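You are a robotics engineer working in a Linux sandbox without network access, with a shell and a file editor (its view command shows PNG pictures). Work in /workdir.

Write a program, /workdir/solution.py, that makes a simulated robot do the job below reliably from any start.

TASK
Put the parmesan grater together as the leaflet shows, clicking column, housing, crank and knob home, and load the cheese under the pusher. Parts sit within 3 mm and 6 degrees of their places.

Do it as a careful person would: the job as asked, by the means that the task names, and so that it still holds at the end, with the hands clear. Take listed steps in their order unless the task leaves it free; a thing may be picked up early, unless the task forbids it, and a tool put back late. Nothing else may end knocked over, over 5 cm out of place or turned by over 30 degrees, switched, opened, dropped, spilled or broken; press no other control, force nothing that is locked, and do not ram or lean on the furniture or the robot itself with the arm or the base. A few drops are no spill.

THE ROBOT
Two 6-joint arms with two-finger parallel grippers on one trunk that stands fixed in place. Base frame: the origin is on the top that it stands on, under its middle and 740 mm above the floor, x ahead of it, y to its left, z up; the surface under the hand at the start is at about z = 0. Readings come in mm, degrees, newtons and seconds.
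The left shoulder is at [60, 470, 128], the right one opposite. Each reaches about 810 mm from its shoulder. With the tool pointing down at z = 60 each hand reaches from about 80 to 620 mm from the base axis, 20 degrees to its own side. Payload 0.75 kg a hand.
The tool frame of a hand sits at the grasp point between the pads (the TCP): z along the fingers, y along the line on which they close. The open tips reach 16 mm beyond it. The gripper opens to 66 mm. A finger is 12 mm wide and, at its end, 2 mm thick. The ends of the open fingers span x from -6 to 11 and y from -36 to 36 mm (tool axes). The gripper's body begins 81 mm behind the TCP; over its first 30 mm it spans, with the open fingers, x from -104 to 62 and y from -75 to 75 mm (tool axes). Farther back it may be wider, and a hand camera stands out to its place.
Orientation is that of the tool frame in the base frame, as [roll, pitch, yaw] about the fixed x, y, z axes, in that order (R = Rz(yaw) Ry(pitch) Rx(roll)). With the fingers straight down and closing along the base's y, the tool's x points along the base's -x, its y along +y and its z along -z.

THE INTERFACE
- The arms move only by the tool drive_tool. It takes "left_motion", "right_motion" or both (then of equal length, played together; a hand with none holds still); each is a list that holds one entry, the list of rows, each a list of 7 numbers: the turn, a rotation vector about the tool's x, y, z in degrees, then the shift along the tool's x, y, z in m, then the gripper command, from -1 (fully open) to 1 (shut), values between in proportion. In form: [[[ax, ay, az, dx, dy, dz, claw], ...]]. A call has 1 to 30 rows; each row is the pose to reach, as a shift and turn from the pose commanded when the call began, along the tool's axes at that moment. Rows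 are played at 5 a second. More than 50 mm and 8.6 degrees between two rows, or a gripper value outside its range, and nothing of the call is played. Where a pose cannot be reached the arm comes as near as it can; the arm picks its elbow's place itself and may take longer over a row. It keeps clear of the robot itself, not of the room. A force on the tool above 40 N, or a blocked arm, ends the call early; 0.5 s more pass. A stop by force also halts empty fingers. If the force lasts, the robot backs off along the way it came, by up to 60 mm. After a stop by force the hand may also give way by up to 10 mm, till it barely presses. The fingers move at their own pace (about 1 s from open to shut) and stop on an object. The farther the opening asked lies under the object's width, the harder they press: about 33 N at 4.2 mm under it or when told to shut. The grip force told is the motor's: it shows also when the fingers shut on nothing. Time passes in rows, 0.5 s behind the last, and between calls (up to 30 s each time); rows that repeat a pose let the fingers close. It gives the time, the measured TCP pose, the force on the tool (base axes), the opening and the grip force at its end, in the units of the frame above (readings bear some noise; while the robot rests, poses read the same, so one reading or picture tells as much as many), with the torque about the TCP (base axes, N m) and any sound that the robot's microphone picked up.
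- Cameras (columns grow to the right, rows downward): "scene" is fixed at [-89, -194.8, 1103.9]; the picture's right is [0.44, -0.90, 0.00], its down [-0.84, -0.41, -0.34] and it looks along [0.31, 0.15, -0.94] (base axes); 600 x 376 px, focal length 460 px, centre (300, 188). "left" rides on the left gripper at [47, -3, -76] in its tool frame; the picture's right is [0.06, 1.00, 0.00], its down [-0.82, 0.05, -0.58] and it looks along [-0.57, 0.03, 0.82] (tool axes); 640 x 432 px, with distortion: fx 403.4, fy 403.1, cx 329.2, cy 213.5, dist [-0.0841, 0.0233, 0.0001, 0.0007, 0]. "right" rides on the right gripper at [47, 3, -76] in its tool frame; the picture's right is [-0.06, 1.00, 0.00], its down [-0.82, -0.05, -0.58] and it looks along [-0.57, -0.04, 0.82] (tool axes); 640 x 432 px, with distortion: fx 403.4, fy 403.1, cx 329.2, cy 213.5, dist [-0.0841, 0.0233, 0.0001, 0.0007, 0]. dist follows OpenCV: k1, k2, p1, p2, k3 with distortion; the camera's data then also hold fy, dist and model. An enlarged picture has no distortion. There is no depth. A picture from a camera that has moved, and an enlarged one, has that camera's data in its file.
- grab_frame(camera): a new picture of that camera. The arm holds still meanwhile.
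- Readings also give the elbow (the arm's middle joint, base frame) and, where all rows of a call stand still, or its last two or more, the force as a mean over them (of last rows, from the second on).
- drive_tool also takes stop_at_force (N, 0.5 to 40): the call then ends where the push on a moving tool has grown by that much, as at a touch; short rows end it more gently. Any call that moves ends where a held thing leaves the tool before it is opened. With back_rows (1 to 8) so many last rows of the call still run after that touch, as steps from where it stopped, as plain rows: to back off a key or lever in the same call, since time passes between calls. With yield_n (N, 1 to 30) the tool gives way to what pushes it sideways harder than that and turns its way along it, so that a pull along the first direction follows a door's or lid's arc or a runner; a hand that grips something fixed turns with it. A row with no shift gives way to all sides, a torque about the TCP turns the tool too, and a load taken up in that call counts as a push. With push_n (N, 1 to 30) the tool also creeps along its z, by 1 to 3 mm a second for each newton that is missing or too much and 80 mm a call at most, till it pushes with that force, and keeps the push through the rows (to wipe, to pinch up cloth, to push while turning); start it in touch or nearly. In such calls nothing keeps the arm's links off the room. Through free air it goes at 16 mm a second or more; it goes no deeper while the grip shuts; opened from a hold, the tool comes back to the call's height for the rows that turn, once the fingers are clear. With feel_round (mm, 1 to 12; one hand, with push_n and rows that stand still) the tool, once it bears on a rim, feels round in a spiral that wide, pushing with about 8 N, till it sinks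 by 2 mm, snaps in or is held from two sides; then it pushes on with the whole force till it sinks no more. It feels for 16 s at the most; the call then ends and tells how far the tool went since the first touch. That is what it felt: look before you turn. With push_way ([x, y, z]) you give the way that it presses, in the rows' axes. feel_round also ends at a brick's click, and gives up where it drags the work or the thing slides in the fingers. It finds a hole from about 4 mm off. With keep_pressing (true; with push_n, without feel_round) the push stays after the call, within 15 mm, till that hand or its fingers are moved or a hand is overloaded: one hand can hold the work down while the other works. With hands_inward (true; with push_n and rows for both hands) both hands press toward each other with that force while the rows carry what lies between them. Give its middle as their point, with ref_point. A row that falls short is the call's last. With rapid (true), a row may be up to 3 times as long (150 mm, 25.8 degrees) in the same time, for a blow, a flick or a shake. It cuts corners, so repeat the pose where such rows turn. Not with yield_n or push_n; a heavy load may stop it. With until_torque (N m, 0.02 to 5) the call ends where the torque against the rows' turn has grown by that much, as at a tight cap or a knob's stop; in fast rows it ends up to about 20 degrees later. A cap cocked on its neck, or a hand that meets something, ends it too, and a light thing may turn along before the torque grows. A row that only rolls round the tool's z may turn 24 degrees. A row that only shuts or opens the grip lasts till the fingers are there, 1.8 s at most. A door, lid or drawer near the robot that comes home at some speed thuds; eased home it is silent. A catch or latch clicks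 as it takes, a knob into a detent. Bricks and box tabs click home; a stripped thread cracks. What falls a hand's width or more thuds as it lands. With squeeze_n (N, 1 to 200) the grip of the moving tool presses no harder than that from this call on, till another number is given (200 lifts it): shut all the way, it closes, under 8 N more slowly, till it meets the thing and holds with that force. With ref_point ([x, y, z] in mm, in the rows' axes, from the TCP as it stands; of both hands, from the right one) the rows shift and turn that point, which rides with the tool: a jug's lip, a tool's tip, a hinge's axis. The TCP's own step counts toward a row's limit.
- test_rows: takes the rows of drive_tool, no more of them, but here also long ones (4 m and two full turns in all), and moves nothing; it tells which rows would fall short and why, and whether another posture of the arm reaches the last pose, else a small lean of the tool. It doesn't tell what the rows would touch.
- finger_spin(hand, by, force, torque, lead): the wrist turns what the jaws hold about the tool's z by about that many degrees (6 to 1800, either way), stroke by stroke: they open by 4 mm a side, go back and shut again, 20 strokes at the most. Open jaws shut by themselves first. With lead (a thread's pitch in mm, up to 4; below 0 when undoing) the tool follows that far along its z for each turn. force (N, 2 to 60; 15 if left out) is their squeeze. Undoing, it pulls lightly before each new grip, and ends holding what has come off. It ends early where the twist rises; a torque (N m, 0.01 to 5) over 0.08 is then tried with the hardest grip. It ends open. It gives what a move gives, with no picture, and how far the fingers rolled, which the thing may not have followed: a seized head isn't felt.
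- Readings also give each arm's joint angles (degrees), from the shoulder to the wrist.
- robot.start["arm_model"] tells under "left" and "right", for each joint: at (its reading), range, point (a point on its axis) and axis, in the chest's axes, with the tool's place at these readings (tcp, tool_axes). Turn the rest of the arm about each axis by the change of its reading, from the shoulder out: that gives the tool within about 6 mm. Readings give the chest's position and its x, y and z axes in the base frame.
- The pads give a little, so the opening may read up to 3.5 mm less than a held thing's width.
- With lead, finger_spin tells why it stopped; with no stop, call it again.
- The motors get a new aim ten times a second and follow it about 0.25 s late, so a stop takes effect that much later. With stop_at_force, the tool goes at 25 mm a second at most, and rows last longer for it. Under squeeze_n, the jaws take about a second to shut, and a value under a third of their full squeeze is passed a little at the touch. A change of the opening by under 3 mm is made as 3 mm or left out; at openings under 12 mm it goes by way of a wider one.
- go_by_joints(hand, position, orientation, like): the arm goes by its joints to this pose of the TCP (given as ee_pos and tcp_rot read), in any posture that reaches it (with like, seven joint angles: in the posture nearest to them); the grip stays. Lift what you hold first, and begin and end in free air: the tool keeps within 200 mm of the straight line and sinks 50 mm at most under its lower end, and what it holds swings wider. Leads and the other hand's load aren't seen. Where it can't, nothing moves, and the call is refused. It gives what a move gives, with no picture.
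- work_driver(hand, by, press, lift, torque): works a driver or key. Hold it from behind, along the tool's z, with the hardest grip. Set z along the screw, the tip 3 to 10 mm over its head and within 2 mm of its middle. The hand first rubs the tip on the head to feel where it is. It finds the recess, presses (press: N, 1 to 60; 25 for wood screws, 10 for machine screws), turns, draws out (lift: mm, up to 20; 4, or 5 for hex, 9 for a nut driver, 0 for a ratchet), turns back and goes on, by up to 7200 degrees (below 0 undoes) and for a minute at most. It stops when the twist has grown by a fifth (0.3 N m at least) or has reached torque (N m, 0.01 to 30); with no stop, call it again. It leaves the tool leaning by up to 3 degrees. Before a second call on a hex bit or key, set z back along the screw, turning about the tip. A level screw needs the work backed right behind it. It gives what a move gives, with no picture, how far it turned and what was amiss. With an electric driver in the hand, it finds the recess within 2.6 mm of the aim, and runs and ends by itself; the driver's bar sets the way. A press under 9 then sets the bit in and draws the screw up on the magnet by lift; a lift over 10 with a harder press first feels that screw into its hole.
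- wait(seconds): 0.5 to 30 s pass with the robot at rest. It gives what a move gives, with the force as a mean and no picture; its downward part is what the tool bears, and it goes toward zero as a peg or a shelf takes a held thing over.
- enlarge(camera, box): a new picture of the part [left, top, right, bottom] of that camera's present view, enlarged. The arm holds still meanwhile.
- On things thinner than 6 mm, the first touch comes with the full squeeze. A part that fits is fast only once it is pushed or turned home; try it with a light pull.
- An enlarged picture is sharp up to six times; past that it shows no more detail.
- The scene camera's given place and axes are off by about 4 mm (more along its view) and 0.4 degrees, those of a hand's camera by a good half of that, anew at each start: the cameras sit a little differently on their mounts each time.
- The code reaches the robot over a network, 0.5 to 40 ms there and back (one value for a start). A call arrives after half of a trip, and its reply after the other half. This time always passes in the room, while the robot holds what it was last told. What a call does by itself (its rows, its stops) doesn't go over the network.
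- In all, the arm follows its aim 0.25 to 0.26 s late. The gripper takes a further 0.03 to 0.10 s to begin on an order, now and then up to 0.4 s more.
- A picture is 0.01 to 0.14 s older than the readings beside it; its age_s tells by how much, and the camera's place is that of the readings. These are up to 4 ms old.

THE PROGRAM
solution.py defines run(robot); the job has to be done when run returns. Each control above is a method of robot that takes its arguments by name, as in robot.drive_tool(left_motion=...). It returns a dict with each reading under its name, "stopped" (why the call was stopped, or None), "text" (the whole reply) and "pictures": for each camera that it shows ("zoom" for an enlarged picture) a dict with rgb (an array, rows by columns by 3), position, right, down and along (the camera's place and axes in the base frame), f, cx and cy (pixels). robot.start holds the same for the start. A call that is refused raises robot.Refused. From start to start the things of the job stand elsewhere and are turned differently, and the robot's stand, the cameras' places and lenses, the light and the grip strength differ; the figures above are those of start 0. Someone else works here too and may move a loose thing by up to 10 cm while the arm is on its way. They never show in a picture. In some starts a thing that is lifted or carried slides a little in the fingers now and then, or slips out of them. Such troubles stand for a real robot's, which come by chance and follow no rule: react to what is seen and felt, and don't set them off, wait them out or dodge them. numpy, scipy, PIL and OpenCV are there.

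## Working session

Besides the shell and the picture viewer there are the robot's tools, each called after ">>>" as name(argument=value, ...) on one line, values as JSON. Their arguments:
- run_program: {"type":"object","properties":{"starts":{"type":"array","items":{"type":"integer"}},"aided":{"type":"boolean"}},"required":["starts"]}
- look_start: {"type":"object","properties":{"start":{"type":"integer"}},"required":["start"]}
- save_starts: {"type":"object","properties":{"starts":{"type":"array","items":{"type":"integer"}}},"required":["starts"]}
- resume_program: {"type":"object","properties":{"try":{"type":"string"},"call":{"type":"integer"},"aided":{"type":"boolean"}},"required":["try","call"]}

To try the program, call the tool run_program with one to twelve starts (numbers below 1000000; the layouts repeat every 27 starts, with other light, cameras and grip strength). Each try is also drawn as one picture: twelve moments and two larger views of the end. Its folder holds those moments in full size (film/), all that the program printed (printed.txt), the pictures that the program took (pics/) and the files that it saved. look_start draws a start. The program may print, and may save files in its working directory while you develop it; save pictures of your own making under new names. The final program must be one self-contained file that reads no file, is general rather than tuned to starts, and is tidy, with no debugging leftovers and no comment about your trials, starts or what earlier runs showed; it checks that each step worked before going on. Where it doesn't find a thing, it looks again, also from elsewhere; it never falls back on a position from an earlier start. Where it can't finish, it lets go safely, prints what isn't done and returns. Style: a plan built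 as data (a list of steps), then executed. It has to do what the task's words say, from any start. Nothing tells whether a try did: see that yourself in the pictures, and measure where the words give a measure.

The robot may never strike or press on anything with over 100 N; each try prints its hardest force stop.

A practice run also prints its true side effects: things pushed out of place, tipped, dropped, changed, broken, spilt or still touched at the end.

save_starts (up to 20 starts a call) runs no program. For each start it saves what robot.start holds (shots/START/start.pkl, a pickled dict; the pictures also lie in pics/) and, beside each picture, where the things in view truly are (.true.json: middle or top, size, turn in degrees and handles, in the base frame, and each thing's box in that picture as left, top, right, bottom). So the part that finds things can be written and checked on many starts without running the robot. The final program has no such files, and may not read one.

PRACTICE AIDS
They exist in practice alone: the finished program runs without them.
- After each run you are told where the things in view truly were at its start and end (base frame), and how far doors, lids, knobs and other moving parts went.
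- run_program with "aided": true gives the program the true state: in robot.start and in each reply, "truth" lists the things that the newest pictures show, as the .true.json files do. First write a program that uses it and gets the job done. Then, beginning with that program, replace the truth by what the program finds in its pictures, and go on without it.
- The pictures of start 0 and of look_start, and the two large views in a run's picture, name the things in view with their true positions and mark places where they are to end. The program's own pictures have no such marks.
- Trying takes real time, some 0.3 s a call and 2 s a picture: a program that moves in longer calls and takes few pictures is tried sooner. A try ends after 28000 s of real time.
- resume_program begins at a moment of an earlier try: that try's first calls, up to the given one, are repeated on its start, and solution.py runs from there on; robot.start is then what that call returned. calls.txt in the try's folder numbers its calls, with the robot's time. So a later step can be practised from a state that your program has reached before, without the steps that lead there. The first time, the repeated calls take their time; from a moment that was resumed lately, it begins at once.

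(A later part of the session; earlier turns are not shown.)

```bash
cd /workdir; ls; wc -l src/*.py dev/trace.py; cat src/c_parts.py
```

```text
dev
pics
runs
shots
solution.py
src
start0
   155 src/a_kin.py
   154 src/b_shape.py
   111 src/c_parts.py
   139 src/d_view.py
   228 src/e_belief.py
   228 src/f_search.py
   227 src/g_room.py
   295 src/h_arms.py
   316 src/i_looks.py
   518 src/j_work.py
    70 dev/trace.py
  2441 total


# ----------------------------------------------------------------------------------------------
# The things. Each part goes into its place along its own -z, its origin first.
# ----------------------------------------------------------------------------------------------
AXIS_HEIGHT, CRANK_ARM = 48.0, 62.0
RING_X, SOCKET_X, PLATE_TOP = -44.2, 42.4, 18.0
BARREL = shift(0, 0, AXIS_HEIGHT) @ spin(90 * Y)
SHAPES = {
    "base": Shape(
        slab(115, 60, 31, 1, PLATE_TOP, 3, steps=4),
        loft(circles((36.5, 18), (36.5, 23), (34, 23), (34, 18)), shift(RING_X, 0, 0), tube=True),
        loft([oblong(21, 25, 18), oblong(21, 25, 38.2), oblong(17, 21, 38.2), oblong(17, 21, 18)],
             shift(SOCKET_X, 0, 0), tube=True)),
    "bowl": Shape(loft(circles((31, 0), (32.5, 8), (44, 26), (48, 46), (47.5, 47), (45.5, 47),
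                               (41.3, 27), (27, 4.7), sides=48), soft=(1, 2, 3, 4, 6))),
    "column": Shape(loft([oblong(15, 19, 0), oblong(15, 19, 66), oblong(11, 14, 66),
                          oblong(11, 14, 80), oblong(9, 12, 82)])),
    "housing": Shape(
        loft([oblong(12.5, 15.5, 17), oblong(12.5, 15.5, 0), oblong(16, 19, 0), oblong(16, 19, 27)],
             soft=(3,)),
        loft(circles((29, -34), (29, 34), (8.5, 34), (8.5, 30), (26, 30), (26, -34)), BARREL,
             soft=(4,), tube=True),
        loft(squares((20.5, 67), (20.5, 118), (17.5, 118), (17.5, 67)), soft=(0, 3), tube=True)),
    "drum": Shape(loft(circles((5.6, 0), (7.1, 1.5), (7.1, 20), (22.4, 20), (24, 22), (24, 82),
                               (26, 82), (26, 104), (21, 104), (21, 44)), soft=(9,))),
    "crank": Shape(
        loft(circles((8.7, 15), (8.7, 0), (13, 0), (13, 18), (11.8, 20), sides=32)),
        loft(circles((9, 0), (9, 8.8), (5, 8.8), (5, 25), (3.5, 27), sides=24),
             shift(CRANK_ARM, 0, 0)),
        block(9, 58, -7.5, 7.5, 0, 8.3), spacing=1.0),
    "knob": Shape(loft(circles((6.5, 18), (6.5, 0), (11.5, 0), (11.3, 18), (12.2, 23.6), (11.5, 30),
                               (8, 33), sides=32), soft=(3, 4, 5)), spacing=1.0),
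    "hopper": Shape(loft(squares((24.5, 0), (24.5, 16), (21.3, 16), (30, 32), (26.5, 32),
                                 (17.6, 16), (17.6, 12), (22, 12), (22, 0)), tube=True)),
    "cheese": Shape(loft(squares((15.25, 0.25), (15.25, 30.75))), spacing=1.0),
    "pusher": Shape(loft(squares((16.4, 0), (16.4, 54))), slab(21, 21, 4, 53.5, 66, 3, steps=4)),
    "wide board": Shape(slab(110, 135, 14, 0, 12, 1.5), block(-50, -32, 63, 89, 12, 24), spacing=3.0),
    "small board": Shape(slab(100, 135, 14, 0, 12, 1.5), spacing=3.0),
    "leaflet": Shape(loft([oblong(210, 161, -1), oblong(210, 161, 1)],
                          shift(0, -3, 132.5) @ spin(55 * X)), spacing=3.0),
}
COLOURS = {"base": "red", "bowl": "pale", "column": "red", "housing": "pale", "drum": "steel",
           "crank": "black", "knob": "red", "hopper": "red", "cheese": "yellow", "pusher": "pale",
           "wide board": "wood", "small board": "wood", "leaflet": "pale"}
LANDMARKS = ("base", "wide board", "small board", "leaflet")

# Where the leaflet puts each part, in the base's frame.
HOUSING = shift(SOCKET_X, 0, 84)
PLACES = {
    "base": np.eye(4), "bowl": shift(RING_X, 0, PLATE_TOP), "column": shift(SOCKET_X, 0, PLATE_TOP),
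    "housing": HOUSING, "drum": HOUSING @ BARREL @ shift(0, 0, 48) @ spin(180 * Y),
    "crank": HOUSING @ BARREL @ shift(0, 0, 35), "knob": HOUSING @ BARREL @ shift(CRANK_ARM, 0, 44),
    "hopper": HOUSING @ shift(0, 0, 106), "cheese": HOUSING @ shift(0, 0, 71.5),
    "pusher": HOUSING @ shift(0, 0, 102.5)}

# The turns that leave a part as it is.
ROUND = 24
FOLDS = {"base": 1, "bowl": ROUND, "column": 2, "housing": 1, "drum": ROUND, "crank": 1,
         "knob": ROUND, "hopper": 4, "cheese": 4, "pusher": 4}
TWINS = {name: [spin(360 * k / folds * Z) for k in range(folds)] for name, folds in FOLDS.items()}
TWINS["cheese"] = [shift(0, 0, 15.5) @ pose(matrix) @ shift(0, 0, -15.5)
                   for matrix in Rotation.create_group("O").as_matrix()]


def twin_nearest(name, where, reference):
    """Of the poses that are the same for this part, the one turned most like the reference."""
    if FOLDS[name] == ROUND:
        return frame(where[:3, 2], reference[:3, 1], where[:3, 3])
    return min((where @ twin for twin in TWINS[name]), key=lambda t: gap(t, reference)[1])


# Where a part can be pinched: the point between the pads, the line they close on, the width.
PINCHES = {
    "bowl": [((45.0, 0, 37), side * unit([1, 0, -0.2]), 3) for side in (1, -1)],
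    "column": [((0, 0, z), line, width) for z in (55, 42) for line, width in ((X, 30), (Y, 38))],
    "housing": [((0, 0, z), side * line, width) for side in (1, -1) for z, line, width in
                ((101, X, 41), (101, Y, 41), (48, Y, 58), (9, X, 32), (9, Y, 38))],
    "drum": [((0, 0, 95), Y, 52), ((0, 0, 60), Y, 48), ((0, 0, 36), Y, 48)],
    "crank": [((0, 0, z), side * about_z(a) @ Y, 26) for side in (1, -1)
              for a, z in ((-40, 14.5), (0, 14.5), (40, 14.5), (90, 18.5))]
    + [((30, 0, 8), side * Y, 15) for side in (1, -1)],
    "knob": [((0, 0, 24), Y, 24), ((0, 0, 12), Y, 23)],
    "hopper": [((0, 0, 29), Y, 60), ((0, 0, 8), Y, 49)]
    + [((25.5, 0, 27.5), side * unit([1, 0, -0.55]), 3) for side in (1, -1)],
    "cheese": [((0, 0, 28.5), Y, 31)],
    "pusher": [((0, 0, 58), Y, 42), ((0, 0, 20), Y, 33)],
}
# A part's own directions that may point up when it is put down.
RESTS = {"bowl": [Z], "column": [Z, X, Y], "housing": [Z, X, -X, Y, -Y], "drum": [X],
         "crank": [Z, Y, -Y, unit([0, 1, -0.5]), unit([0, -1, -0.5]), unit([0, 1, 1]), unit([0, -1, 1])],
         "knob": [Z, X], "hopper": [Z, unit([1, 0, 0.17])], "cheese": [Z], "pusher": [Z, X]}

# The middle of the pads, in the tool frame.
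PAD = np.array([2.0, 0.0, 7.0])
# A finger, section by section in the tool frame: z, x from, x to, and y from, y to beyond the pad.
FINGER = np.array([(-73, -22, 22, 5, 28), (-46, -27, 27, 5, 28), (-30, -20, 20, 4, 22),
                   (16, -3, 8, 0, 2)], float)
# The gripper's rail, motor, bracket, camera and wrist: x from, x to, y from, y to, z from, z to.
GRIPPER_BODY = np.array([(-19, 21, -75, 75, -97, -73), (-39, 10, -22, 22, -131, -97),
                         (-117, -39, -24, 24, -137, -95), (21, 64, -16, 16, -110, -68),
                         (-40, 40, -40, 40, -200, -131)], float)


@lru_cache(maxsize=None)
def gripper_shape(opening):
    """The gripper, a little oversize, to tell what it hides."""
    fingers = [loft([oblong((x1 - x0) / 2 + 1, (y1 - y0) / 2 + 1, z + np.sign(z))
                     + [(x0 + x1) / 2, side * (opening + y0 + y1) / 2, 0]
                     for z, x0, x1, y0, y1 in FINGER]) for side in (1, -1)]
    return Shape(*fingers, *(block(*box) for box in GRIPPER_BODY), spacing=10.0)
```

```bash
cd /workdir; cat src/i_looks.py
```

```text
# ----------------------------------------------------------------------------------------------
# Looking about with the hands' cameras
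# ----------------------------------------------------------------------------------------------
SPOTS = np.array([(x, y, 25.0) for x in range(60, 680, 25) for y in range(-600, 601, 25)])
# The stretch of table that each hand looks over first.
PATCHES = {"left": np.array([[110.0, 30.0], [540.0, 520.0]]),
           "right": np.array([[70.0, -470.0], [620.0, 30.0]])}
EXPECTED = {"left": ["small board", "bowl", "drum", "cheese"],
            "right": ["wide board", "housing", "hopper", "column", "pusher", "crank", "knob"]}
SURE, LIKELY = 0.55, 0.42


def within(points, region):
    return np.all((points[..., :2] >= region[0]) & (points[..., :2] <= region[1]), -1)


def around(point, reach):
    return np.clip([point[:2] - reach, point[:2] + reach], *TABLE)


class Eyes(Arms):
    """Chooses where to look from, and keeps the belief in step with the pictures."""

    def __init__(self, robot):
        super().__init__(robot)
        pictures = robot.start["pictures"]
        self.gains = {hand: white_balance(pictures[hand]) for hand in SIDE}
        self.lenses = {hand: self.view_of(pictures[hand], hand) for hand in SIDE}
        self.openings = {hand: cv2.erode(lens.free, np.ones((25, 25))).ravel()
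                         for hand, lens in self.lenses.items()}

    def view_of(self, picture, hand):
        stance = self.stances[hand]
        exact = postures(hand, camera_pose(picture) @ inverse(self.mounts[hand]), -8)
        q = next((q for q in exact if np.abs(q - stance.q).max() < 1), stance.q)
        return View(picture, hand, {**self.stances, hand: stance._replace(q=q)}, self.gains[hand],
                    self.mounts[hand])

    def snap(self, hand, point=None, reach=0.0):
        """A new view; enlarged, if a point is given, to so many mm round it."""
        if point is None:
            picture = self.robot.grab_frame(camera=hand)["pictures"][hand]
        else:
            lens = self.lenses[hand]
            seen = apply(inverse(self.where(hand) @ self.belief.mean[hand, "mount"]), point)
            size = np.array(lens.free.shape[::-1])
            half = size * np.clip(reach * lens.f / max(seen[2], 1) / size[1], 0.12, 0.5)
            centre = np.clip(lens.pixels(seen), half, size - half)
            box = np.round(np.r_[centre - half, centre + half]).astype(int).tolist()
            picture = self.robot.enlarge(camera=hand, box=box)["pictures"]["zoom"]
        return self.view_of(picture, hand)

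    def middle(self, name):
        return apply(self.where(name), SHAPES[name].middle)

    def track(self, view, name):
        seen, self.belief = tracked_in(self.belief, view, name)
        return seen

    def take_bearings(self, view):
        """Places a view by the large things that it shows."""
        known = [name for name in LANDMARKS[:3] if name in self.belief.holder]
        for name in sorted(known, key=lambda name: -self.belief.sight(view, name, 100).share):
            self.track(view, name)

    def go_to_view(self, hand, targets, distances, elevations, worth):
        """Takes a camera to the best clear place from which it sees one of the targets."""
        room, now, options = self.room(hand), self.stances[hand].q, []
        mount, failures = self.belief.mean[hand, "mount"], itertools.count()
        for _ in range(1500):
            target = targets[RANDOM.integers(len(targets))]
            toward = about_z(RANDOM.uniform(0, 360)) @ about_y(-RANDOM.uniform(*elevations)) @ X
            camera = frame(-toward, RANDOM.normal(size=3), target + RANDOM.uniform(*distances) * toward)
            camera = camera @ spin(5 * X)
            (q,), strain = room.strain([camera @ inverse(mount)])
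            if strain < 2.5 and abs(q[3]) < 100:
                cost = 0.1 * strain + joint_travel(q, now) / 2500 - worth(camera, q)
                options.append((cost, q, camera[:3, 3], target))
        for _, q, eye, target in sorted(options, key=lambda option: option[0]):
            stances = {**self.stances, hand: self.stances[hand]._replace(q=q, opening=OPEN)}
            if (room.clearance(q, OPEN) > 28 and crowding(hand, q) > CROWDED and not
                    self.belief.hidden(eye, target + 45 * unit([eye - target]), stances).any()):
                path = room.route(now, q, OPEN)
                if path:
                    self.jaws[hand] = OPEN
                    return self.travel(hand, q, path)
                if next(failures) > 3:
                    break
        raise Mishap(f"the {hand} camera finds no place to look from")

    def look(self, hand, targets, distances, elevations, worth):
        self.go_to_view(hand, targets, distances, elevations, worth)
        self.views.append(self.snap(hand))
        self.take_bearings(self.views[-1])
        return self.views[-1]

    def covered(self, hand, camera, points):
        rays = camera[:3, 3] - points
        cells = self.lenses[hand].cells(*apply(inverse(camera), points).T)
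        return (self.openings[hand][cells] * ramp(np.linalg.norm(rays, axis=1), 600, 430)
                * ramp(unit(rays)[:, 2], 0.45, 0.7))

    def scan(self, hand, region, count):
        """Takes so many views of a region, each of what has been seen least."""
        spots = SPOTS[within(SPOTS, region)]
        for _ in range(count):
            need = 0.4 ** sum((self.covered(view.hand, self.belief.camera(view), spots)
                               for view in self.views if view.hand == hand), np.zeros(len(spots)))
            targets = spots[RANDOM.choice(len(spots), 60, p=need / need.sum())]
            self.look(hand, targets, (300, 380), (55, 90),
                      lambda camera, q: self.covered(hand, camera, spots) @ need / need.sum())

    def calibrate(self, hand):
        """Learns an arm's errors by looking at the base from unlike postures."""
        seen = []
        for _ in range(7):
            view = self.look(hand, [self.middle("base")], (270, 350), (45, 85), lambda camera, q: min(
                [norm((q - earlier) / [60, 40, 50, 90, 70, 400]) for earlier in seen] + [1.0]))
            if self.belief.support(view, "base")[0] > 0.45:
                seen.append(view.stances[hand].q)
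            if len(seen) == 3:
                return
        raise Mishap(f"the {hand} camera does not make out the base")

    def find(self, name, views, region, hint=None):
        """Searches views for a thing and believes in it if the evidence, returned, suffices."""
        score, belief = found_in(self.belief, views, name, region, hint)
        if score > LIKELY:
            self.belief = belief
        return score

    def apart_from(self, name, points):
        """Which points are not over or close by a thing."""
        corners = SHAPES[name].corners
        box = np.column_stack([corners.min(0), corners.max(0)]).reshape(1, 6)
        return box_distances(apply(inverse(self.where(name)), points * [1, 1, 0] + 8 * Z), box) > 25

    def chart_clutter(self):
        """Marks what is neither bare table nor a known thing, as high as the views allow it to be."""
        grid = np.array(list(itertools.product(range(150, 700, 12), range(-640, 641, 12), (8, 30, 55))))
        seen, bare = np.zeros(len(grid)), np.zeros(len(grid), bool)
        for view in self.views:
            cells = view.cells(*apply(inverse(self.belief.camera(view)), grid).T)
            free = view.free.ravel()[cells] > 0
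            free[free] = ~self.belief.hidden(self.belief.camera(view)[:3, 3], grid[free], view.stances)
            seen += free
            bare |= free & (cv2.blur(view.colour("table"), (5, 5)).ravel()[cells] > 60)
        for name in self.belief.holder:
            bare |= ~self.apart_from(name, grid)
        solid = np.cumprod((~bare & (seen > 0)).reshape(-1, 3), 1).ravel() > 0
        self.clutter = grid[solid].astype(float)

    def survey(self):
        """Finds the base, learns the arms by it, and finds the things expected on each side."""
        centre = np.array([[200.0, -150.0], [420.0, 220.0]])
        self.park("right")
        for attempt in range(8):
            self.scan("left", centre + 20 * attempt * np.array([[-1], [1]]), 1)
            if self.find("base", self.views[-1:], TABLE) > LIKELY:
                break
        else:
            raise Mishap("the base is not to be seen")
        for hand in SIDE:
            self.calibrate(hand)
            self.scan(hand, PATCHES[hand], 6 if hand == "left" else 9)
            self.park(hand)
        for hand, names in EXPECTED.items():
            for name in names:
                self.find(name, [view for view in self.views if view.hand == hand or name in LANDMARKS],
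                          np.clip(PATCHES[hand] + [[-40], [40]], *TABLE))
        self.find_peg()
        self.find_leaflet()
        self.chart_clutter()
        self.views = []

    def find_peg(self):
        """Settles at which end of the wide board its peg stands."""
        name, turned = "wide board", self.belief.copy()
        if name in turned.holder:
            turned.mean[name] = self.where(name) @ spin(180 * Z)
            LOG("peg", self.where(name)[1, 0], evidence(self.belief, self.views, name) * 100, evidence(turned, self.views, name) * 100)  # DEV
            if evidence(turned, self.views, name) > evidence(self.belief, self.views, name):
                self.belief = followed(self.belief, self.views, name, turned.where(name),
                                       spread([1, 1, 0.1], [0.03, 0.03, 0.3]))

    def find_leaflet(self):
        """Finds the leaflet, with a look at each of its lower corners if the views are too few."""
        score, belief = found_in(self.belief, self.views, "leaflet", TABLE)
        LOG("leaflet", score)  # DEV
        if score > SURE:
            self.belief = belief
        elif score:
            for corner in apply(belief.where("leaflet"), [(-170, -75, 30), (170, -75, 30)]):
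                self.look(self.nearer_hand(corner, None), [corner], (300, 380), (40, 70),
                          lambda camera, q: 0)
            self.find("leaflet", self.views, TABLE)

    def look_round(self, hand, point, elevations):
        """Looks at a point closely, from a side that the views so far do not have."""
        ways = [self.belief.camera(view)[:3, 3] - point for view in self.views]
        return self.look(hand, [point], (200, 270), elevations, lambda camera, q: min(
            [angle_between(camera[:3, 3] - point, way) / 50 for way in ways] + [1.0]))

    def inspect(self, name, preferred):
        """Looks at a loose part closely from several sides; tells whether it is there."""
        point, hint, self.views = self.middle(name), self.where(name), []
        hand = self.nearer_hand(point, preferred)
        self.look_round(hand, point, (40, 75))
        for count in range(2, 5):
            self.look_round(hand, point, (40, 75))
            score = self.find(name, self.views, around(point, 60), hint)
            if score > SURE or score < 0.1 * count:
                break
            if score > LIKELY:
                point = self.middle(name)
        if score > LIKELY:
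            self.clutter = self.clutter[self.apart_from(name, self.clutter)]
            if name == "housing":
                self.tell_ends_apart(hand)
            self.check_neighbours(name)
            self.set_on_floor(name, self.room(hand))
        else:
            self.belief.drop(name)
        return score > LIKELY

    def set_on_floor(self, name, room):
        """Takes out an error in a part's height that has it sink into what it rests on."""
        where = self.where(name)
        points = apply(where, SHAPES[name].skin(2.5))
        sunk = (room.floor(points, -3) - points[:, 2]).max()
        if 0 < sunk < 8:
            self.belief.mean[name] = shift(sunk * Z) @ where
            self.belief.doubt(name, spread(sunk * Z, 0), pose(where[:3, :3].T))

    def tell_ends_apart(self, hand):
        """Looks at the housing's ends until it is plain which one is open."""
        vote = sum(mouth_vote(self.belief, view) for view in self.views)
        for _ in range(3):
            if abs(vote) > 0.7:
                break
            barrel = self.where("housing") @ BARREL
            view = self.look(hand, [barrel[:3, 3]], (190, 300), (25, 90), lambda camera, q, barrel=barrel:
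                             3 * abs(unit(apply(inverse(barrel), camera[:3, 3]))[2]))
            self.track(view, "housing")
            vote += mouth_vote(self.belief, view)
        LOG("vote", vote, len(self.views))  # DEV
        if vote < 0:
            self.belief = followed(self.belief, self.views, "housing",
                                   self.where("housing") @ spin(180 * Z), spread(2, 2))

    def check_neighbours(self, name):
        """Follows the other loose parts that the views show, in case they have been moved."""
        for other in self.loose():
            views = [view for view in self.views if self.covered(
                view.hand, self.belief.camera(view), self.middle(other)[None])[0] > 0.5]
            if other != name and views and not sum(bool(self.track(view, other)) for view in views):
                self.find(other, self.views, around(self.middle(other), 130), self.where(other))

    def locate(self, name, hand):
        """Makes sure of a loose part's pose, searching ever wider if it is not where it was."""
        searches = [(looker, np.clip(PATCHES[looker] + [[-90], [90]], *TABLE), 8)
                    for looker in (hand, OTHER[hand])]
        try:
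            if name in self.belief.holder:
                last = self.middle(name)
                if self.inspect(name, hand):
                    return
                searches.insert(0, (self.nearer_hand(last, hand), around(last, 160), 3))
            for looker, region, count in searches:
                self.park(OTHER[looker])
                self.scan(looker, region, count)
                if self.find(name, self.views, region) > LIKELY and self.inspect(name, hand):
                    return
                self.views = []
            raise Mishap(f"the {name} is not to be found")
        finally:
            self.views = []

    def nearer_hand(self, point, preferred):
        """The hand that is best placed to look at a point; the other one makes way."""
        hand = min(SIDE, key=lambda hand: norm(point - shoulder(hand)) - 200 * (hand == preferred))
        self.park(OTHER[hand])
        return hand

    def fitted(self):
        return [name for name in PLACES if self.belief.holder.get(name) == "base"]

    def track_grater(self, view, but=None):
        """Follows the base and what is on it; below 0 if the view mostly speaks against them."""
        names = [name for name in ["base", *self.fitted()] if name not in (but, "cheese")]
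        names.sort(key=lambda name: -self.belief.sight(view, name, 100).share * SHAPES[name].radius)
        results = [self.track(view, name) for name in names]
        return results.count(True) - results.count(False)

    def check_grater(self):
        """Makes sure that the base is where it was, and finds it anew if it is not."""
        self.views = []
        for _ in range(3):
            view = self.look("left", [self.middle("base")], (300, 380), (45, 80),
                             lambda camera, q: RANDOM.uniform())
            if evidence(self.belief, [view], "base") > 0.35:
                break
        else:
            before, riders = self.belief, {name: self.belief.mean[name] for name in self.fitted()}
            self.belief = before.copy()
            for name in riders:
                self.belief.drop(name)
            if self.find("base", self.views, around(self.middle("base"), 180)) <= LIKELY:
                self.belief = before
                raise Mishap("the base is not to be seen")
            for name, where in riders.items():
                self.belief.put(name, where, spread(1, 1), "base")
        self.views = []
        self.park("left")
```

```bash
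cd /workdir; cat src/j_work.py
```

```text
# ----------------------------------------------------------------------------------------------
# Taking parts, turning them over and putting them down
# ----------------------------------------------------------------------------------------------
ON_PADS = shift(PAD)
# How far a part may have moved between the pads: as a rule, after a slide, after a knock.
SLIPS = [spread([1.2, 0.6, 1.2], [1, 2, 1]), spread([5, 1, 5], [4, 14, 4]),
         spread([7, 2.5, 7], [8, 35, 8])]
# A put-down between two grips: how poor it is, the hold to take and the tool's pose to let go in.
Regrip = namedtuple("Regrip", "cost hold tool")


class Hands(Eyes):
    """Grips and releases parts, checking each by the opening and by the hand's camera."""

    def __init__(self, robot):
        super().__init__(robot)
        self.taken_at = {}  # the tool's pose in which each hand took what it holds
        self.engaged = set()  # the hands whose fingers are round something

    def grip(self, name, hold, squeeze=200):
        """Closes a hand on a part, looking on the way that it still is where it was."""
        hand, grasp = hold.hand, inverse(self.where(name)) @ hold.tool
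        self.jaws[hand] = min(OPEN, hold.width + GAPE)
        self.travel(hand, self.room(hand).joints(hold.tool @ shift(0, 0, -STANDOFF)))
        self.engaged.add(hand)
        for back, slack in ((22, [2, 1.2, 4]), (0, [1.2, 0.8, 1.5]), (0, [2, 1.8, 2.2])):
            self.confirm(hand, name)
            self.settle(hand, self.where(name) @ grasp @ shift(0, 0, -back), ON_PADS, spread(slack, 2))
        self.set_jaws(hand, 0.0, squeeze)
        LOG("grip", name, hand, "opening", self.stances[hand].opening, hold.width, self.stances[hand].q.round())  # DEV
        if not max(1.5, hold.width - 5) < self.stances[hand].opening < hold.width + 5:
            raise Mishap(f"the fingers did not close on the {name} as meant")

    def confirm(self, hand, name):
        view = self.snap(hand)
        self.take_bearings(view)
        for doubt in (0.5, 2.5):
            self.belief.doubt(name, spread(doubt, doubt))
            if self.track(view, name) is not False:
                return
        raise Mishap(f"the {name} is no longer where it was")

    def take(self, name, hold, squeeze):
        self.park(OTHER[hold.hand])
        pinch = inverse(self.where(name)) @ hold.tool @ ON_PADS
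        self.grip(name, hold, squeeze)
        self.taken_at[hold.hand] = self.where(hold.hand)
        held = inverse(self.where(hold.hand)) @ self.where(name)
        self.belief.put(name, shift(-(held @ pinch)[1, 3] * Y) @ held, np.zeros(6), hold.hand)

    def lift(self, hand):
        """Lifts the held part by the clearest way."""
        room, tool = self.room(hand), self.where(hand)

        def worth(way):
            qs, strain = room.strain([shift(length * way) @ tool for length in (12, 26, FAR)])
            if strain == math.inf:
                return -math.inf
            return 10 * way[2] + sum(min(room.clearance(q, self.stances[hand].opening), 6) for q in qs)

        ways = [Z] + [about_z(yaw) @ about_y(lean) @ Z for lean in (30, 60) for yaw in range(0, 360, 45)]
        self.slide(hand, shift(FAR * max(ways, key=worth)) @ tool)
        self.check_grip(hand)

    def check_grip(self, hand):
        """Measures how the held part sits in the fingers, and returns the view taken for it."""
        name, view = self.held(hand), self.snap(hand)
        pads, results = inverse(self.belief.mean[name]) @ ON_PADS, []
        for slip in SLIPS:
            trial = self.belief.copy()
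            trial.doubt(name, slip, pads)
            seen, trial = tracked_in(trial, view, name)
            if seen:
                results.append((trial.support(view, name)[0] - 0.05 * len(results), trial))
        if not results or self.stances[hand].opening < 1.5:
            raise Mishap(f"the {name} is not to be seen in the fingers")
        self.belief = max(results, key=lambda result: result[0])[1]
        GRIP(self, view, name, pads, results)  # DEV
        return view

    def let_go(self, hand, gape=GAPE):
        """Opens the fingers and draws them back."""
        name = self.held(hand)
        if name:
            self.belief.put(name, self.where(name), spread(2, 3))
        if self.jaws[hand] == 0:
            self.relax(hand)
            self.set_jaws(hand, self.stances[hand].opening + gape + 1)
        self.engaged.discard(hand)
        self.slide(hand, self.where(hand) @ shift(0, 0, -STANDOFF))

    def put_down(self, hand, tool):
        """Lowers the held part to a pose of the tool, or until it rests, and lets go of it."""
        above, tip = shift(25 * Z) @ tool, pose(tool[:3, :3].T, PAD)
        if gap(self.where(hand), above)[0] > 50 or gap(self.where(hand), above)[1] > 10:
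            self.travel(hand, self.room(hand).joints(shift(FAR * Z) @ tool))
        self.slide(hand, above)
        self.feed(hand, shift(-2.5 * Z) @ tool, tip, 3, pace=4.5)
        self.let_go(hand)

    def free_spots(self, name, room):
        """Level spots with space round them for a part, the nearest first."""
        rim = circles((0.75 * SHAPES[name].radius + 6, 0), sides=12)[0]
        cells, spots = room.cells[room.cells[:, 2] < 150], []
        for spot in SPOTS[within(SPOTS, np.array([[130, -500], [500, 420]]))]:
            levels = room.floor(spot + rim)
            space = np.linalg.norm((cells - spot)[:, :2], axis=1).min() - SHAPES[name].radius
            if np.ptp(levels) == 0 and space > 20:
                spots.append((norm(spot - self.middle(name)) - 3 * min(space, 70), [*spot[:2], levels[0]]))
        return [spot for _, spot in sorted(spots)]

    def plan_regrip(self, name, onward):
        """The best way found to take a part and put it down; onward rates the pose it is left in."""
        where, shape, attitudes = self.where(name), SHAPES[name], []
        for room in self.rooms(name).values():
            for grasp in grasps(name):
                hold = room.best_hold(name, where, grasp, 12.0)
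                for twin, up in itertools.product(TWINS[name], RESTS[name] if hold.hand else []):
                    tool = twin @ grasp.tool
                    if up @ tool[:3, 2] < -0.2 and abs(up @ tool[:3, 1]) < 0.75:
                        doubt = hold.cost + 6 * abs(up @ tool[:3, 1]) + 2 * up @ tool[:3, 2] - up[2]
                        attitudes.append((math.exp(-doubt / 2), hold, pose(upright(up)), tool))
        rooms = self.rooms(name, lifted=True)
        spots, best = self.free_spots(name, rooms["right"]), Regrip(math.inf, None, None)
        if not attitudes or not spots:
            return best
        odds, rated = np.array([attitude[0] for attitude in attitudes]), 0
        for i in RANDOM.choice(len(odds), 1500, p=odds / odds.sum()):
            _, hold, rest, tool = attitudes[i]
            spot = spots[int(len(spots) * RANDOM.uniform() ** 2)]
            middle, lowest = apply(rest, shape.middle), apply(rest, shape.corners)[:, 2].min()
            there = (shift(spot) @ spin(RANDOM.uniform(0, 360) * Z)
                     @ shift(-middle[0], -middle[1], -lowest) @ rest)
            cost = hold.cost + norm(spot - self.middle(name)) / 200
            cost += rooms[hold.hand].hold(there @ tool, hold.width, limit=min(best.cost - cost, 7)).cost
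            if cost < best.cost:
                best = cheapest([best, Regrip(cost + onward(there, best.cost - cost), hold, there @ tool)])
                rated += 1
                if rated == 50:
                    break
        return best

    def regrip(self, name, plan, squeeze):
        hand = plan.hold.hand
        there = plan.tool @ inverse(plan.hold.tool) @ self.where(name)
        LOG("regrip", name, hand, plan.cost, there[:3, 3].round(), "up", there[2, :3])  # DEV
        self.take(name, plan.hold, squeeze)
        self.lift(hand)
        hold = self.room(hand).hold(there @ inverse(self.belief.mean[name]), plan.hold.width)
        self.put_down(hand, hold.tool if hold.cost < math.inf else plan.tool)


# ----------------------------------------------------------------------------------------------
# Fitting the parts
# ----------------------------------------------------------------------------------------------
# A step of the leaflet. hands: those that may do it; mate: the part that it goes on; depth: how far
# it goes in (mm); lead: from how far before that it is lined up; push: the most force (N) that takes
# it home; braced: the other hand holds the drum against the push; drop: how high over its place it
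# is let go.
Step = namedtuple("Step", "part hands mate depth lead push braced drop squeeze gape",
                  defaults=(25, 3, False, 0, 200, GAPE))
CLICK = 48  # the push of a part that clicks home
ATTEMPTS, TIME_LIMIT = 7, 3600


class Fitter(Hands):
    """Carries out the leaflet's steps, and tries again when one goes wrong."""

    def __init__(self, robot):
        super().__init__(robot)
        self.clicks_before = 0
        self.hand = "left"  # the hand that does the present step

    def place(self, step):
        """The pose in which a part belongs, reckoned from the part that it goes on."""
        base = self.where("base")
        mate = twin_nearest(step.mate, self.where(step.mate), base @ PLACES[step.mate])
        place = mate @ inverse(PLACES[step.mate]) @ PLACES[step.part]
        return pose((base @ PLACES[step.part])[:3, :3], place[:3, 3]) if step.braced else place

    def misfit(self, step):
        """How far a part is from its place: to the side and along its axis (mm), and in degrees."""
        place = self.place(step)
        where = twin_nearest(step.part, self.where(step.part), place)
        offset = (inverse(place) @ where)[:3, 3]
        return norm(offset[:2]), offset[2], gap(where, place)[1]

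    def started(self, step):
        """Whether a part is some way into its place."""
        aside, height, angle = self.misfit(step)
        return aside < 4 and -8 < height < step.depth + step.drop - 4 and angle < 9

    def fitting_hold(self, step, grasp, room):
        seat = self.place(step) @ shift(0, 0, step.drop)
        return room.best_hold(step.part, seat, grasp, gape=step.gape,
                              way_out=(step.depth + step.lead) * seat[:3, 2])

    def planner(self, step, absent=None):
        """A function that gives the best hold, on a part at a pose, with which it can be fitted."""
        rooms = {lifted: self.rooms(step.part, lifted, absent) for lifted in (False, True)}
        usable = [(grasp.cost + self.fitting_hold(step, grasp, rooms[True][hand]).cost, hand, grasp)
                  for hand in step.hands for grasp in grasps(step.part)]
        usable.sort(key=lambda option: option[0])

        def best_hold(where, limit=math.inf, elsewhere=False):
            best = NO_HOLD
            for cost, hand, grasp in usable:
                spare = min(limit, best.cost) - cost
                if spare > 0:
                    hold = rooms[elsewhere][hand].best_hold(step.part, where, grasp, spare)
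                    best = cheapest([best, hold._replace(cost=hold.cost + cost)])
            return best

        return best_hold

    def choose(self, step):
        """The best hold for a step; and, if that is better, a regrip or a part to set aside first."""
        name, where, best_hold = step.part, self.where(step.part), self.planner(step)
        hold = best_hold(where)
        if hold.cost < 6 or (hold.hand and self.started(step)):
            return hold, None, None
        plan = self.plan_regrip(name, lambda there, limit: min(
            best_hold(there, min(limit, 20), True).cost, 30 - 8 * there[2, 2]))
        options = [(hold.cost, None, None), (plan.cost + 2, plan, None)]
        for other in self.loose():
            distance = min(norm((self.middle(other) - point)[:2])
                           for point in (self.middle(name), self.place(step)[:3, 3]))
            if other != name and distance < 170:
                cost = self.planner(step, other)(where).cost + 4
                options.append((min(cost, 40 + distance), None, other))
        return hold, *cheapest(options)[1:]

    def set_aside(self, name, step):
        """Moves a part away from where a step's part lies and from where that goes."""
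        own = next(later for later in PLAN if later.part == name)
        points = np.array([self.middle(step.part), self.place(step)[:3, 3]])[:, :2]
        self.locate(name, own.hands[0])
        plan = self.plan_regrip(name, lambda there, limit: 4 * (1 - there[2, 2]) + 20 * ramp(
            np.linalg.norm(points - there[:2, 3], axis=1).min(), 190, 100))
        if not plan.hold:
            raise Mishap(f"the {name} is in the way of the {step.part}")
        self.regrip(name, plan, own.squeeze)

    def fetch(self, step):
        """Gets a part into a hand in a grip that it can be fitted with."""
        for _ in range(4):
            self.locate(step.part, step.hands[0])
            if self.started(step) and step.push != CLICK and self.sits(step):
                return
            hold, plan, obstacle = self.choose(step)
            LOG("hold", step.part, hold.hand, hold.cost, hold.tool[:3, 2] if hold.hand else "", obstacle)  # DEV
            if obstacle:
                self.set_aside(obstacle, step)
            elif plan:
                self.regrip(step.part, plan, step.squeeze)
            elif hold.hand:
                self.hand = hold.hand
                self.take(step.part, hold, step.squeeze)
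                if not self.started(step):
                    self.lift(hold.hand)
                return
            else:
                raise Mishap(f"there is no way to take hold of the {step.part}")
        raise Mishap(f"the {step.part} does not come to lie as it should")

    def post_watcher(self, step):
        """Brings the other hand's camera to where it sees the part go in from the side."""
        watcher, mouth = OTHER[self.hand], apply(self.place(step), (step.depth + step.drop) * Z)
        own = (self.where(self.hand) @ self.belief.mean[self.hand, "mount"])[:3, 3] - mouth
        try:
            self.go_to_view(watcher, [mouth], (220, 320), (20, 50), lambda camera, q: norm(
                np.cross(unit(own), unit(camera[:3, 3] - mouth))))
        except Mishap:
            return None
        return watcher

    def watch(self, step, watcher):
        """Measures a held part against the grater."""
        self.belief.doubt("base", spread([0.4, 0.4, 0], [0, 0, 0.15]))
        seen = self.track_grater(self.check_grip(self.hand))
        if watcher:
            view = self.snap(watcher, apply(self.place(step), (step.depth + step.drop + 20) * Z), 80)
            seen += self.track_grater(view)
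            self.track(view, step.part)
        if seen < 0:
            raise Mishap(f"the {step.mate} is not where it was")

    def brace(self, hand):
        """Takes hold of the drum's collar and holds the drum home."""
        room, hold = self.room(hand), NO_HOLD
        for grasp in grasps("drum"):
            option = room.best_hold("drum", self.where("drum"), grasp, hold.cost - grasp.cost, way_out=0 * Z)
            hold = cheapest([hold, option._replace(cost=option.cost + grasp.cost)])
        if not hold.hand:
            raise Mishap("there is no way to hold the drum")
        self.grip("drum", hold)
        tip = inverse(self.where(hand)) @ self.where("drum")
        out = self.misfit(next(step for step in PLAN if step.part == "drum"))[1]
        if out > 1.2 and "crank" not in self.fitted():
            self.feed(hand, self.where("drum") @ shift(0, 0, -out - 1) @ inverse(tip), tip, 3)
            self.belief.put("drum", inverse(self.where("base")) @ self.where(hand) @ tip,
                            spread(0.5, 0.5), "base")
        self.belief.doubt("drum", spread(0.6, 0.5))
        if "crank" in self.fitted():
            self.belief.doubt("crank", spread(0.6, [0.5, 0.5, 2]), np.eye(4))

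    def clicked(self):
        return self.clicks > self.clicks_before

    def insert(self, step):
        """Lines the held part up with its place and takes it home; tells whether that worked."""
        name, hand, other = step.part, self.hand, OTHER[self.hand]
        twin = inverse(self.where(name)) @ twin_nearest(name, self.where(name), self.place(step))
        brace = other if step.braced else None

        def at(height):
            tip = self.belief.mean[name] @ twin
            return self.place(step) @ shift(0, 0, step.drop + height) @ inverse(tip), tip

        if self.started(step):
            if brace:
                self.brace(brace)
        else:
            watcher = self.post_watcher(step)
            self.watch(step, watcher)
            if brace:
                self.brace(brace)
                watcher = None
                self.watch(step, watcher)
            self.settle(hand, *at(step.depth + 15), spread([2, 2, 4], 1.5))
            self.watch(step, watcher)
            for height in (11, 7):
                self.settle(hand, *at(step.depth + height), spread([3, 3, 1], 1.5), tries=1)
            self.watch(step, None)
            self.settle(hand, *at(step.depth + 3.5), IN_LINE)
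        try:
            short = self.feed(hand, *at(3.5), 9, brace, pace=5 if step.depth > 50 else 3.5)
            if short < 3 and not self.clicked():
                self.feed(hand, *at(-10 if step.push == CLICK else -2.5 if step.push else 0),
                          step.push, brace)
        except Mishap:
            short = math.inf
        self.relax(*self.engaged)
        LOG("inserted", name, np.array(self.misfit(step)), short, self.clicked())  # DEV
        if self.clicked() if step.push == CLICK else short < 3:
            return True
        if self.stances[hand].opening < 1.5:
            raise Mishap(f"the {name} has slipped from the fingers")
        goal, tip = at(step.depth + 12)
        if self.feed(hand, goal, tip @ spin(180 * X), 6, pace=6) > 10:
            return True
        self.slide(hand, at(step.depth + step.lead)[0])
        if brace:
            self.let_go(brace)
        return False

    def fit(self, step):
        """Carries the held part to its place, puts it in and lets go."""
        name, hand = step.part, self.hand
        if not self.started(step):
            grasp = Grasp(inverse(self.belief.mean[name]), self.stances[hand].opening, 0)
            hold = self.fitting_hold(step, grasp, self.rooms(name, lifted=True)[hand])
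            LOG("fit", name, hold.cost, "pad", apply(grasp[0], PAD), "z", grasp[0][:3, 2], "y", grasp[0][:3, 1])  # DEV
            if not hold.hand:
                raise Mishap(f"the {name} cannot be fitted as it is held")
            before = shift((step.depth + step.lead) * self.place(step)[:3, 2]) @ hold.tool
            self.travel(hand, self.room(hand).joints(before))
        if not any(self.insert(step) for _ in range(3)):
            raise Mishap(f"the {name} does not go in")
        if step.braced:
            self.let_go(OTHER[hand])
            self.belief.doubt("drum", spread(0.7, 0.7))
        if name == "knob":
            self.plumb_crank()
        self.attach(name, shift(-step.drop * Z) @ self.where(name))
        self.let_go(hand, step.gape)
        if step.braced:
            self.belief.doubt("crank", spread(0.7, [1, 1, 4]), np.eye(4))

    def attach(self, name, where):
        self.belief.put(name, inverse(self.where("base")) @ where, spread(1.5, 2), "base")

    def plumb_crank(self):
        """Swings the crank by its knob until it hangs straight down."""
        axle = self.where("base") @ PLACES["crank"]
        down, aside, _ = (inverse(axle) @ self.where("knob"))[:3, 3]
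        swing = axle @ spin(-math.degrees(math.atan2(aside, down)) * Z) @ inverse(axle)
        LOG("plumb", aside)  # DEV
        self.settle(self.hand, swing @ self.where(self.hand), ON_PADS, spread(0.8, 1.5), tries=3)
        self.attach("crank", swing @ self.where("crank"))

    def sits(self, step):
        aside, height, angle = self.misfit(step)
        LOG("sits", step.part, aside, height, angle)  # DEV
        return aside < 3 and abs(height) < 3 and angle < 5.5

    def seen_seated(self, step):
        """Looks whether a part that has been let go sits in its place."""
        name, hand, seen, self.views = step.part, self.hand, False, []
        for look in range(4):
            if look < 2:
                view = self.snap(OTHER[hand], self.middle(name), 90) if look else self.snap(hand)
            else:
                self.park(OTHER[hand])
                view = self.look_round(hand, self.middle(name), (25, 60))
            self.track_grater(view, but=name)
            seen |= bool(self.track(view, name))
            if look and seen and self.sits(step):
                return True
        return False

    def seen_loaded(self):
        """Looks down the chute for the cheese."""
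        place, vote, self.views = self.where("base") @ PLACES["cheese"], 0.0, []
        hand = self.nearer_hand(place[:3, 3], None)
        for _ in range(3):
            view = self.look_round(hand, apply(place, 31 * Z), (70, 90))
            self.track_grater(view)
            vote += cheese_vote(self.belief, view)
            LOG("vote cheese", vote)  # DEV
            if abs(vote) > 0.5:
                break
        if vote > 0:
            self.attach("cheese", place)
        return vote > 0

    def verify(self, step):
        good = self.seen_loaded() if step.part == "cheese" else self.seen_seated(step)
        if not good and not (step.push == CLICK and self.clicked()):
            self.belief.put(step.part, self.where(step.part), spread(3, 3))
            raise Mishap(f"the {step.part} does not sit in its place")

    def clear_hands(self, step=None):
        """Puts back what a hand still holds, and takes both hands out of the way."""
        for hand in sorted(self.engaged, key=lambda hand: bool(self.held(hand))):
            name = self.held(hand)
            if name:
                self.relax(hand)
            own = step is not None and name == step.part
            if name and self.stances[hand].opening < 1.5:
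                fallen = shift(0, 0, 6 - apply(self.where(name), SHAPES[name].corners)[:, 2].min())
                over = own and self.misfit(step)[0] < 10 and (self.place(step)[2, 2] > 0.9
                                                             or self.started(step))
                self.belief.put(name, self.place(step) if over else fallen @ self.where(name), spread(3, 3))
            elif name and not (own and self.started(step)):
                self.put_down(hand, self.taken_at[hand])
                continue
            self.let_go(hand)
        for hand in SIDE:
            self.park(hand)

    def assemble(self, step, again):
        """One attempt at a step."""
        if again:
            self.check_grater()
            if step.part == "cheese" and self.seen_loaded():
                return
        if self.belief.holder.get(step.part) != "base":
            if not (step.push == CLICK and self.clicked() and self.started(step)):
                self.clicks_before = self.clicks
                self.fetch(step)
            if self.held(self.hand):
                self.fit(step)
            else:
                self.attach(step.part, self.where(step.part))
        self.verify(step)

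    def persist(self, step=None):
        """Surveys the table or carries out a step, trying again after a mishap."""
        self.clicks_before = self.clicks
        for attempt in range(ATTEMPTS):
            try:
                if step or attempt:
                    self.clear_hands(step)
                if self.reading["time"] > TIME_LIMIT:
                    break
                self.assemble(step, attempt > 0) if step else self.survey()
                return True
            except Mishap as mishap:
                LOG("MISHAP", mishap, _tb.extract_tb(mishap.__traceback__)[-1].name, ">".join(f.name for f in _tb.extract_tb(mishap.__traceback__)[1:] if f.name[0] != "_"))  # DEV
                print(f"{step.part if step else 'survey'}: {mishap}")
        return False

    def withdraw(self, step):
        for _ in range(3):
            try:
                return self.clear_hands(step)
            except Mishap as mishap:
                print(f"withdrawing: {mishap}")


LEFT_FIRST, RIGHT_FIRST = ("left", "right"), ("right", "left")
PLAN = [
    Step("bowl", LEFT_FIRST, "base", depth=6),
    Step("column", RIGHT_FIRST, "base", depth=20, push=CLICK),
    Step("housing", RIGHT_FIRST, "column", depth=16, push=CLICK),
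    Step("drum", ("left",), "housing", depth=64, lead=40, push=3),
    Step("crank", ("right",), "drum", depth=13, lead=50, push=CLICK, braced=True),
    Step("knob", ("right",), "crank", depth=18, lead=45, push=CLICK, braced=True),
    Step("hopper", RIGHT_FIRST, "housing", depth=12),
    Step("cheese", LEFT_FIRST, "housing", depth=18, push=0, drop=45, squeeze=5, gape=5),
    Step("pusher", RIGHT_FIRST, "housing", depth=24, lead=35, push=0, drop=1.5),
]


def run(robot):
    fitter, done, step = Fitter(robot), [], None
    if RESUME(fitter) or fitter.persist():
        for step in PLAN:
            if SAVE(fitter, step): continue  # DEV
            if not fitter.persist(step):
                break
            done.append(step)
    fitter.withdraw(step)
    left = [step.part for step in PLAN if step not in done]
    print("Not done: " + ", ".join(left) if left else "The grater is put together and loaded.")
```

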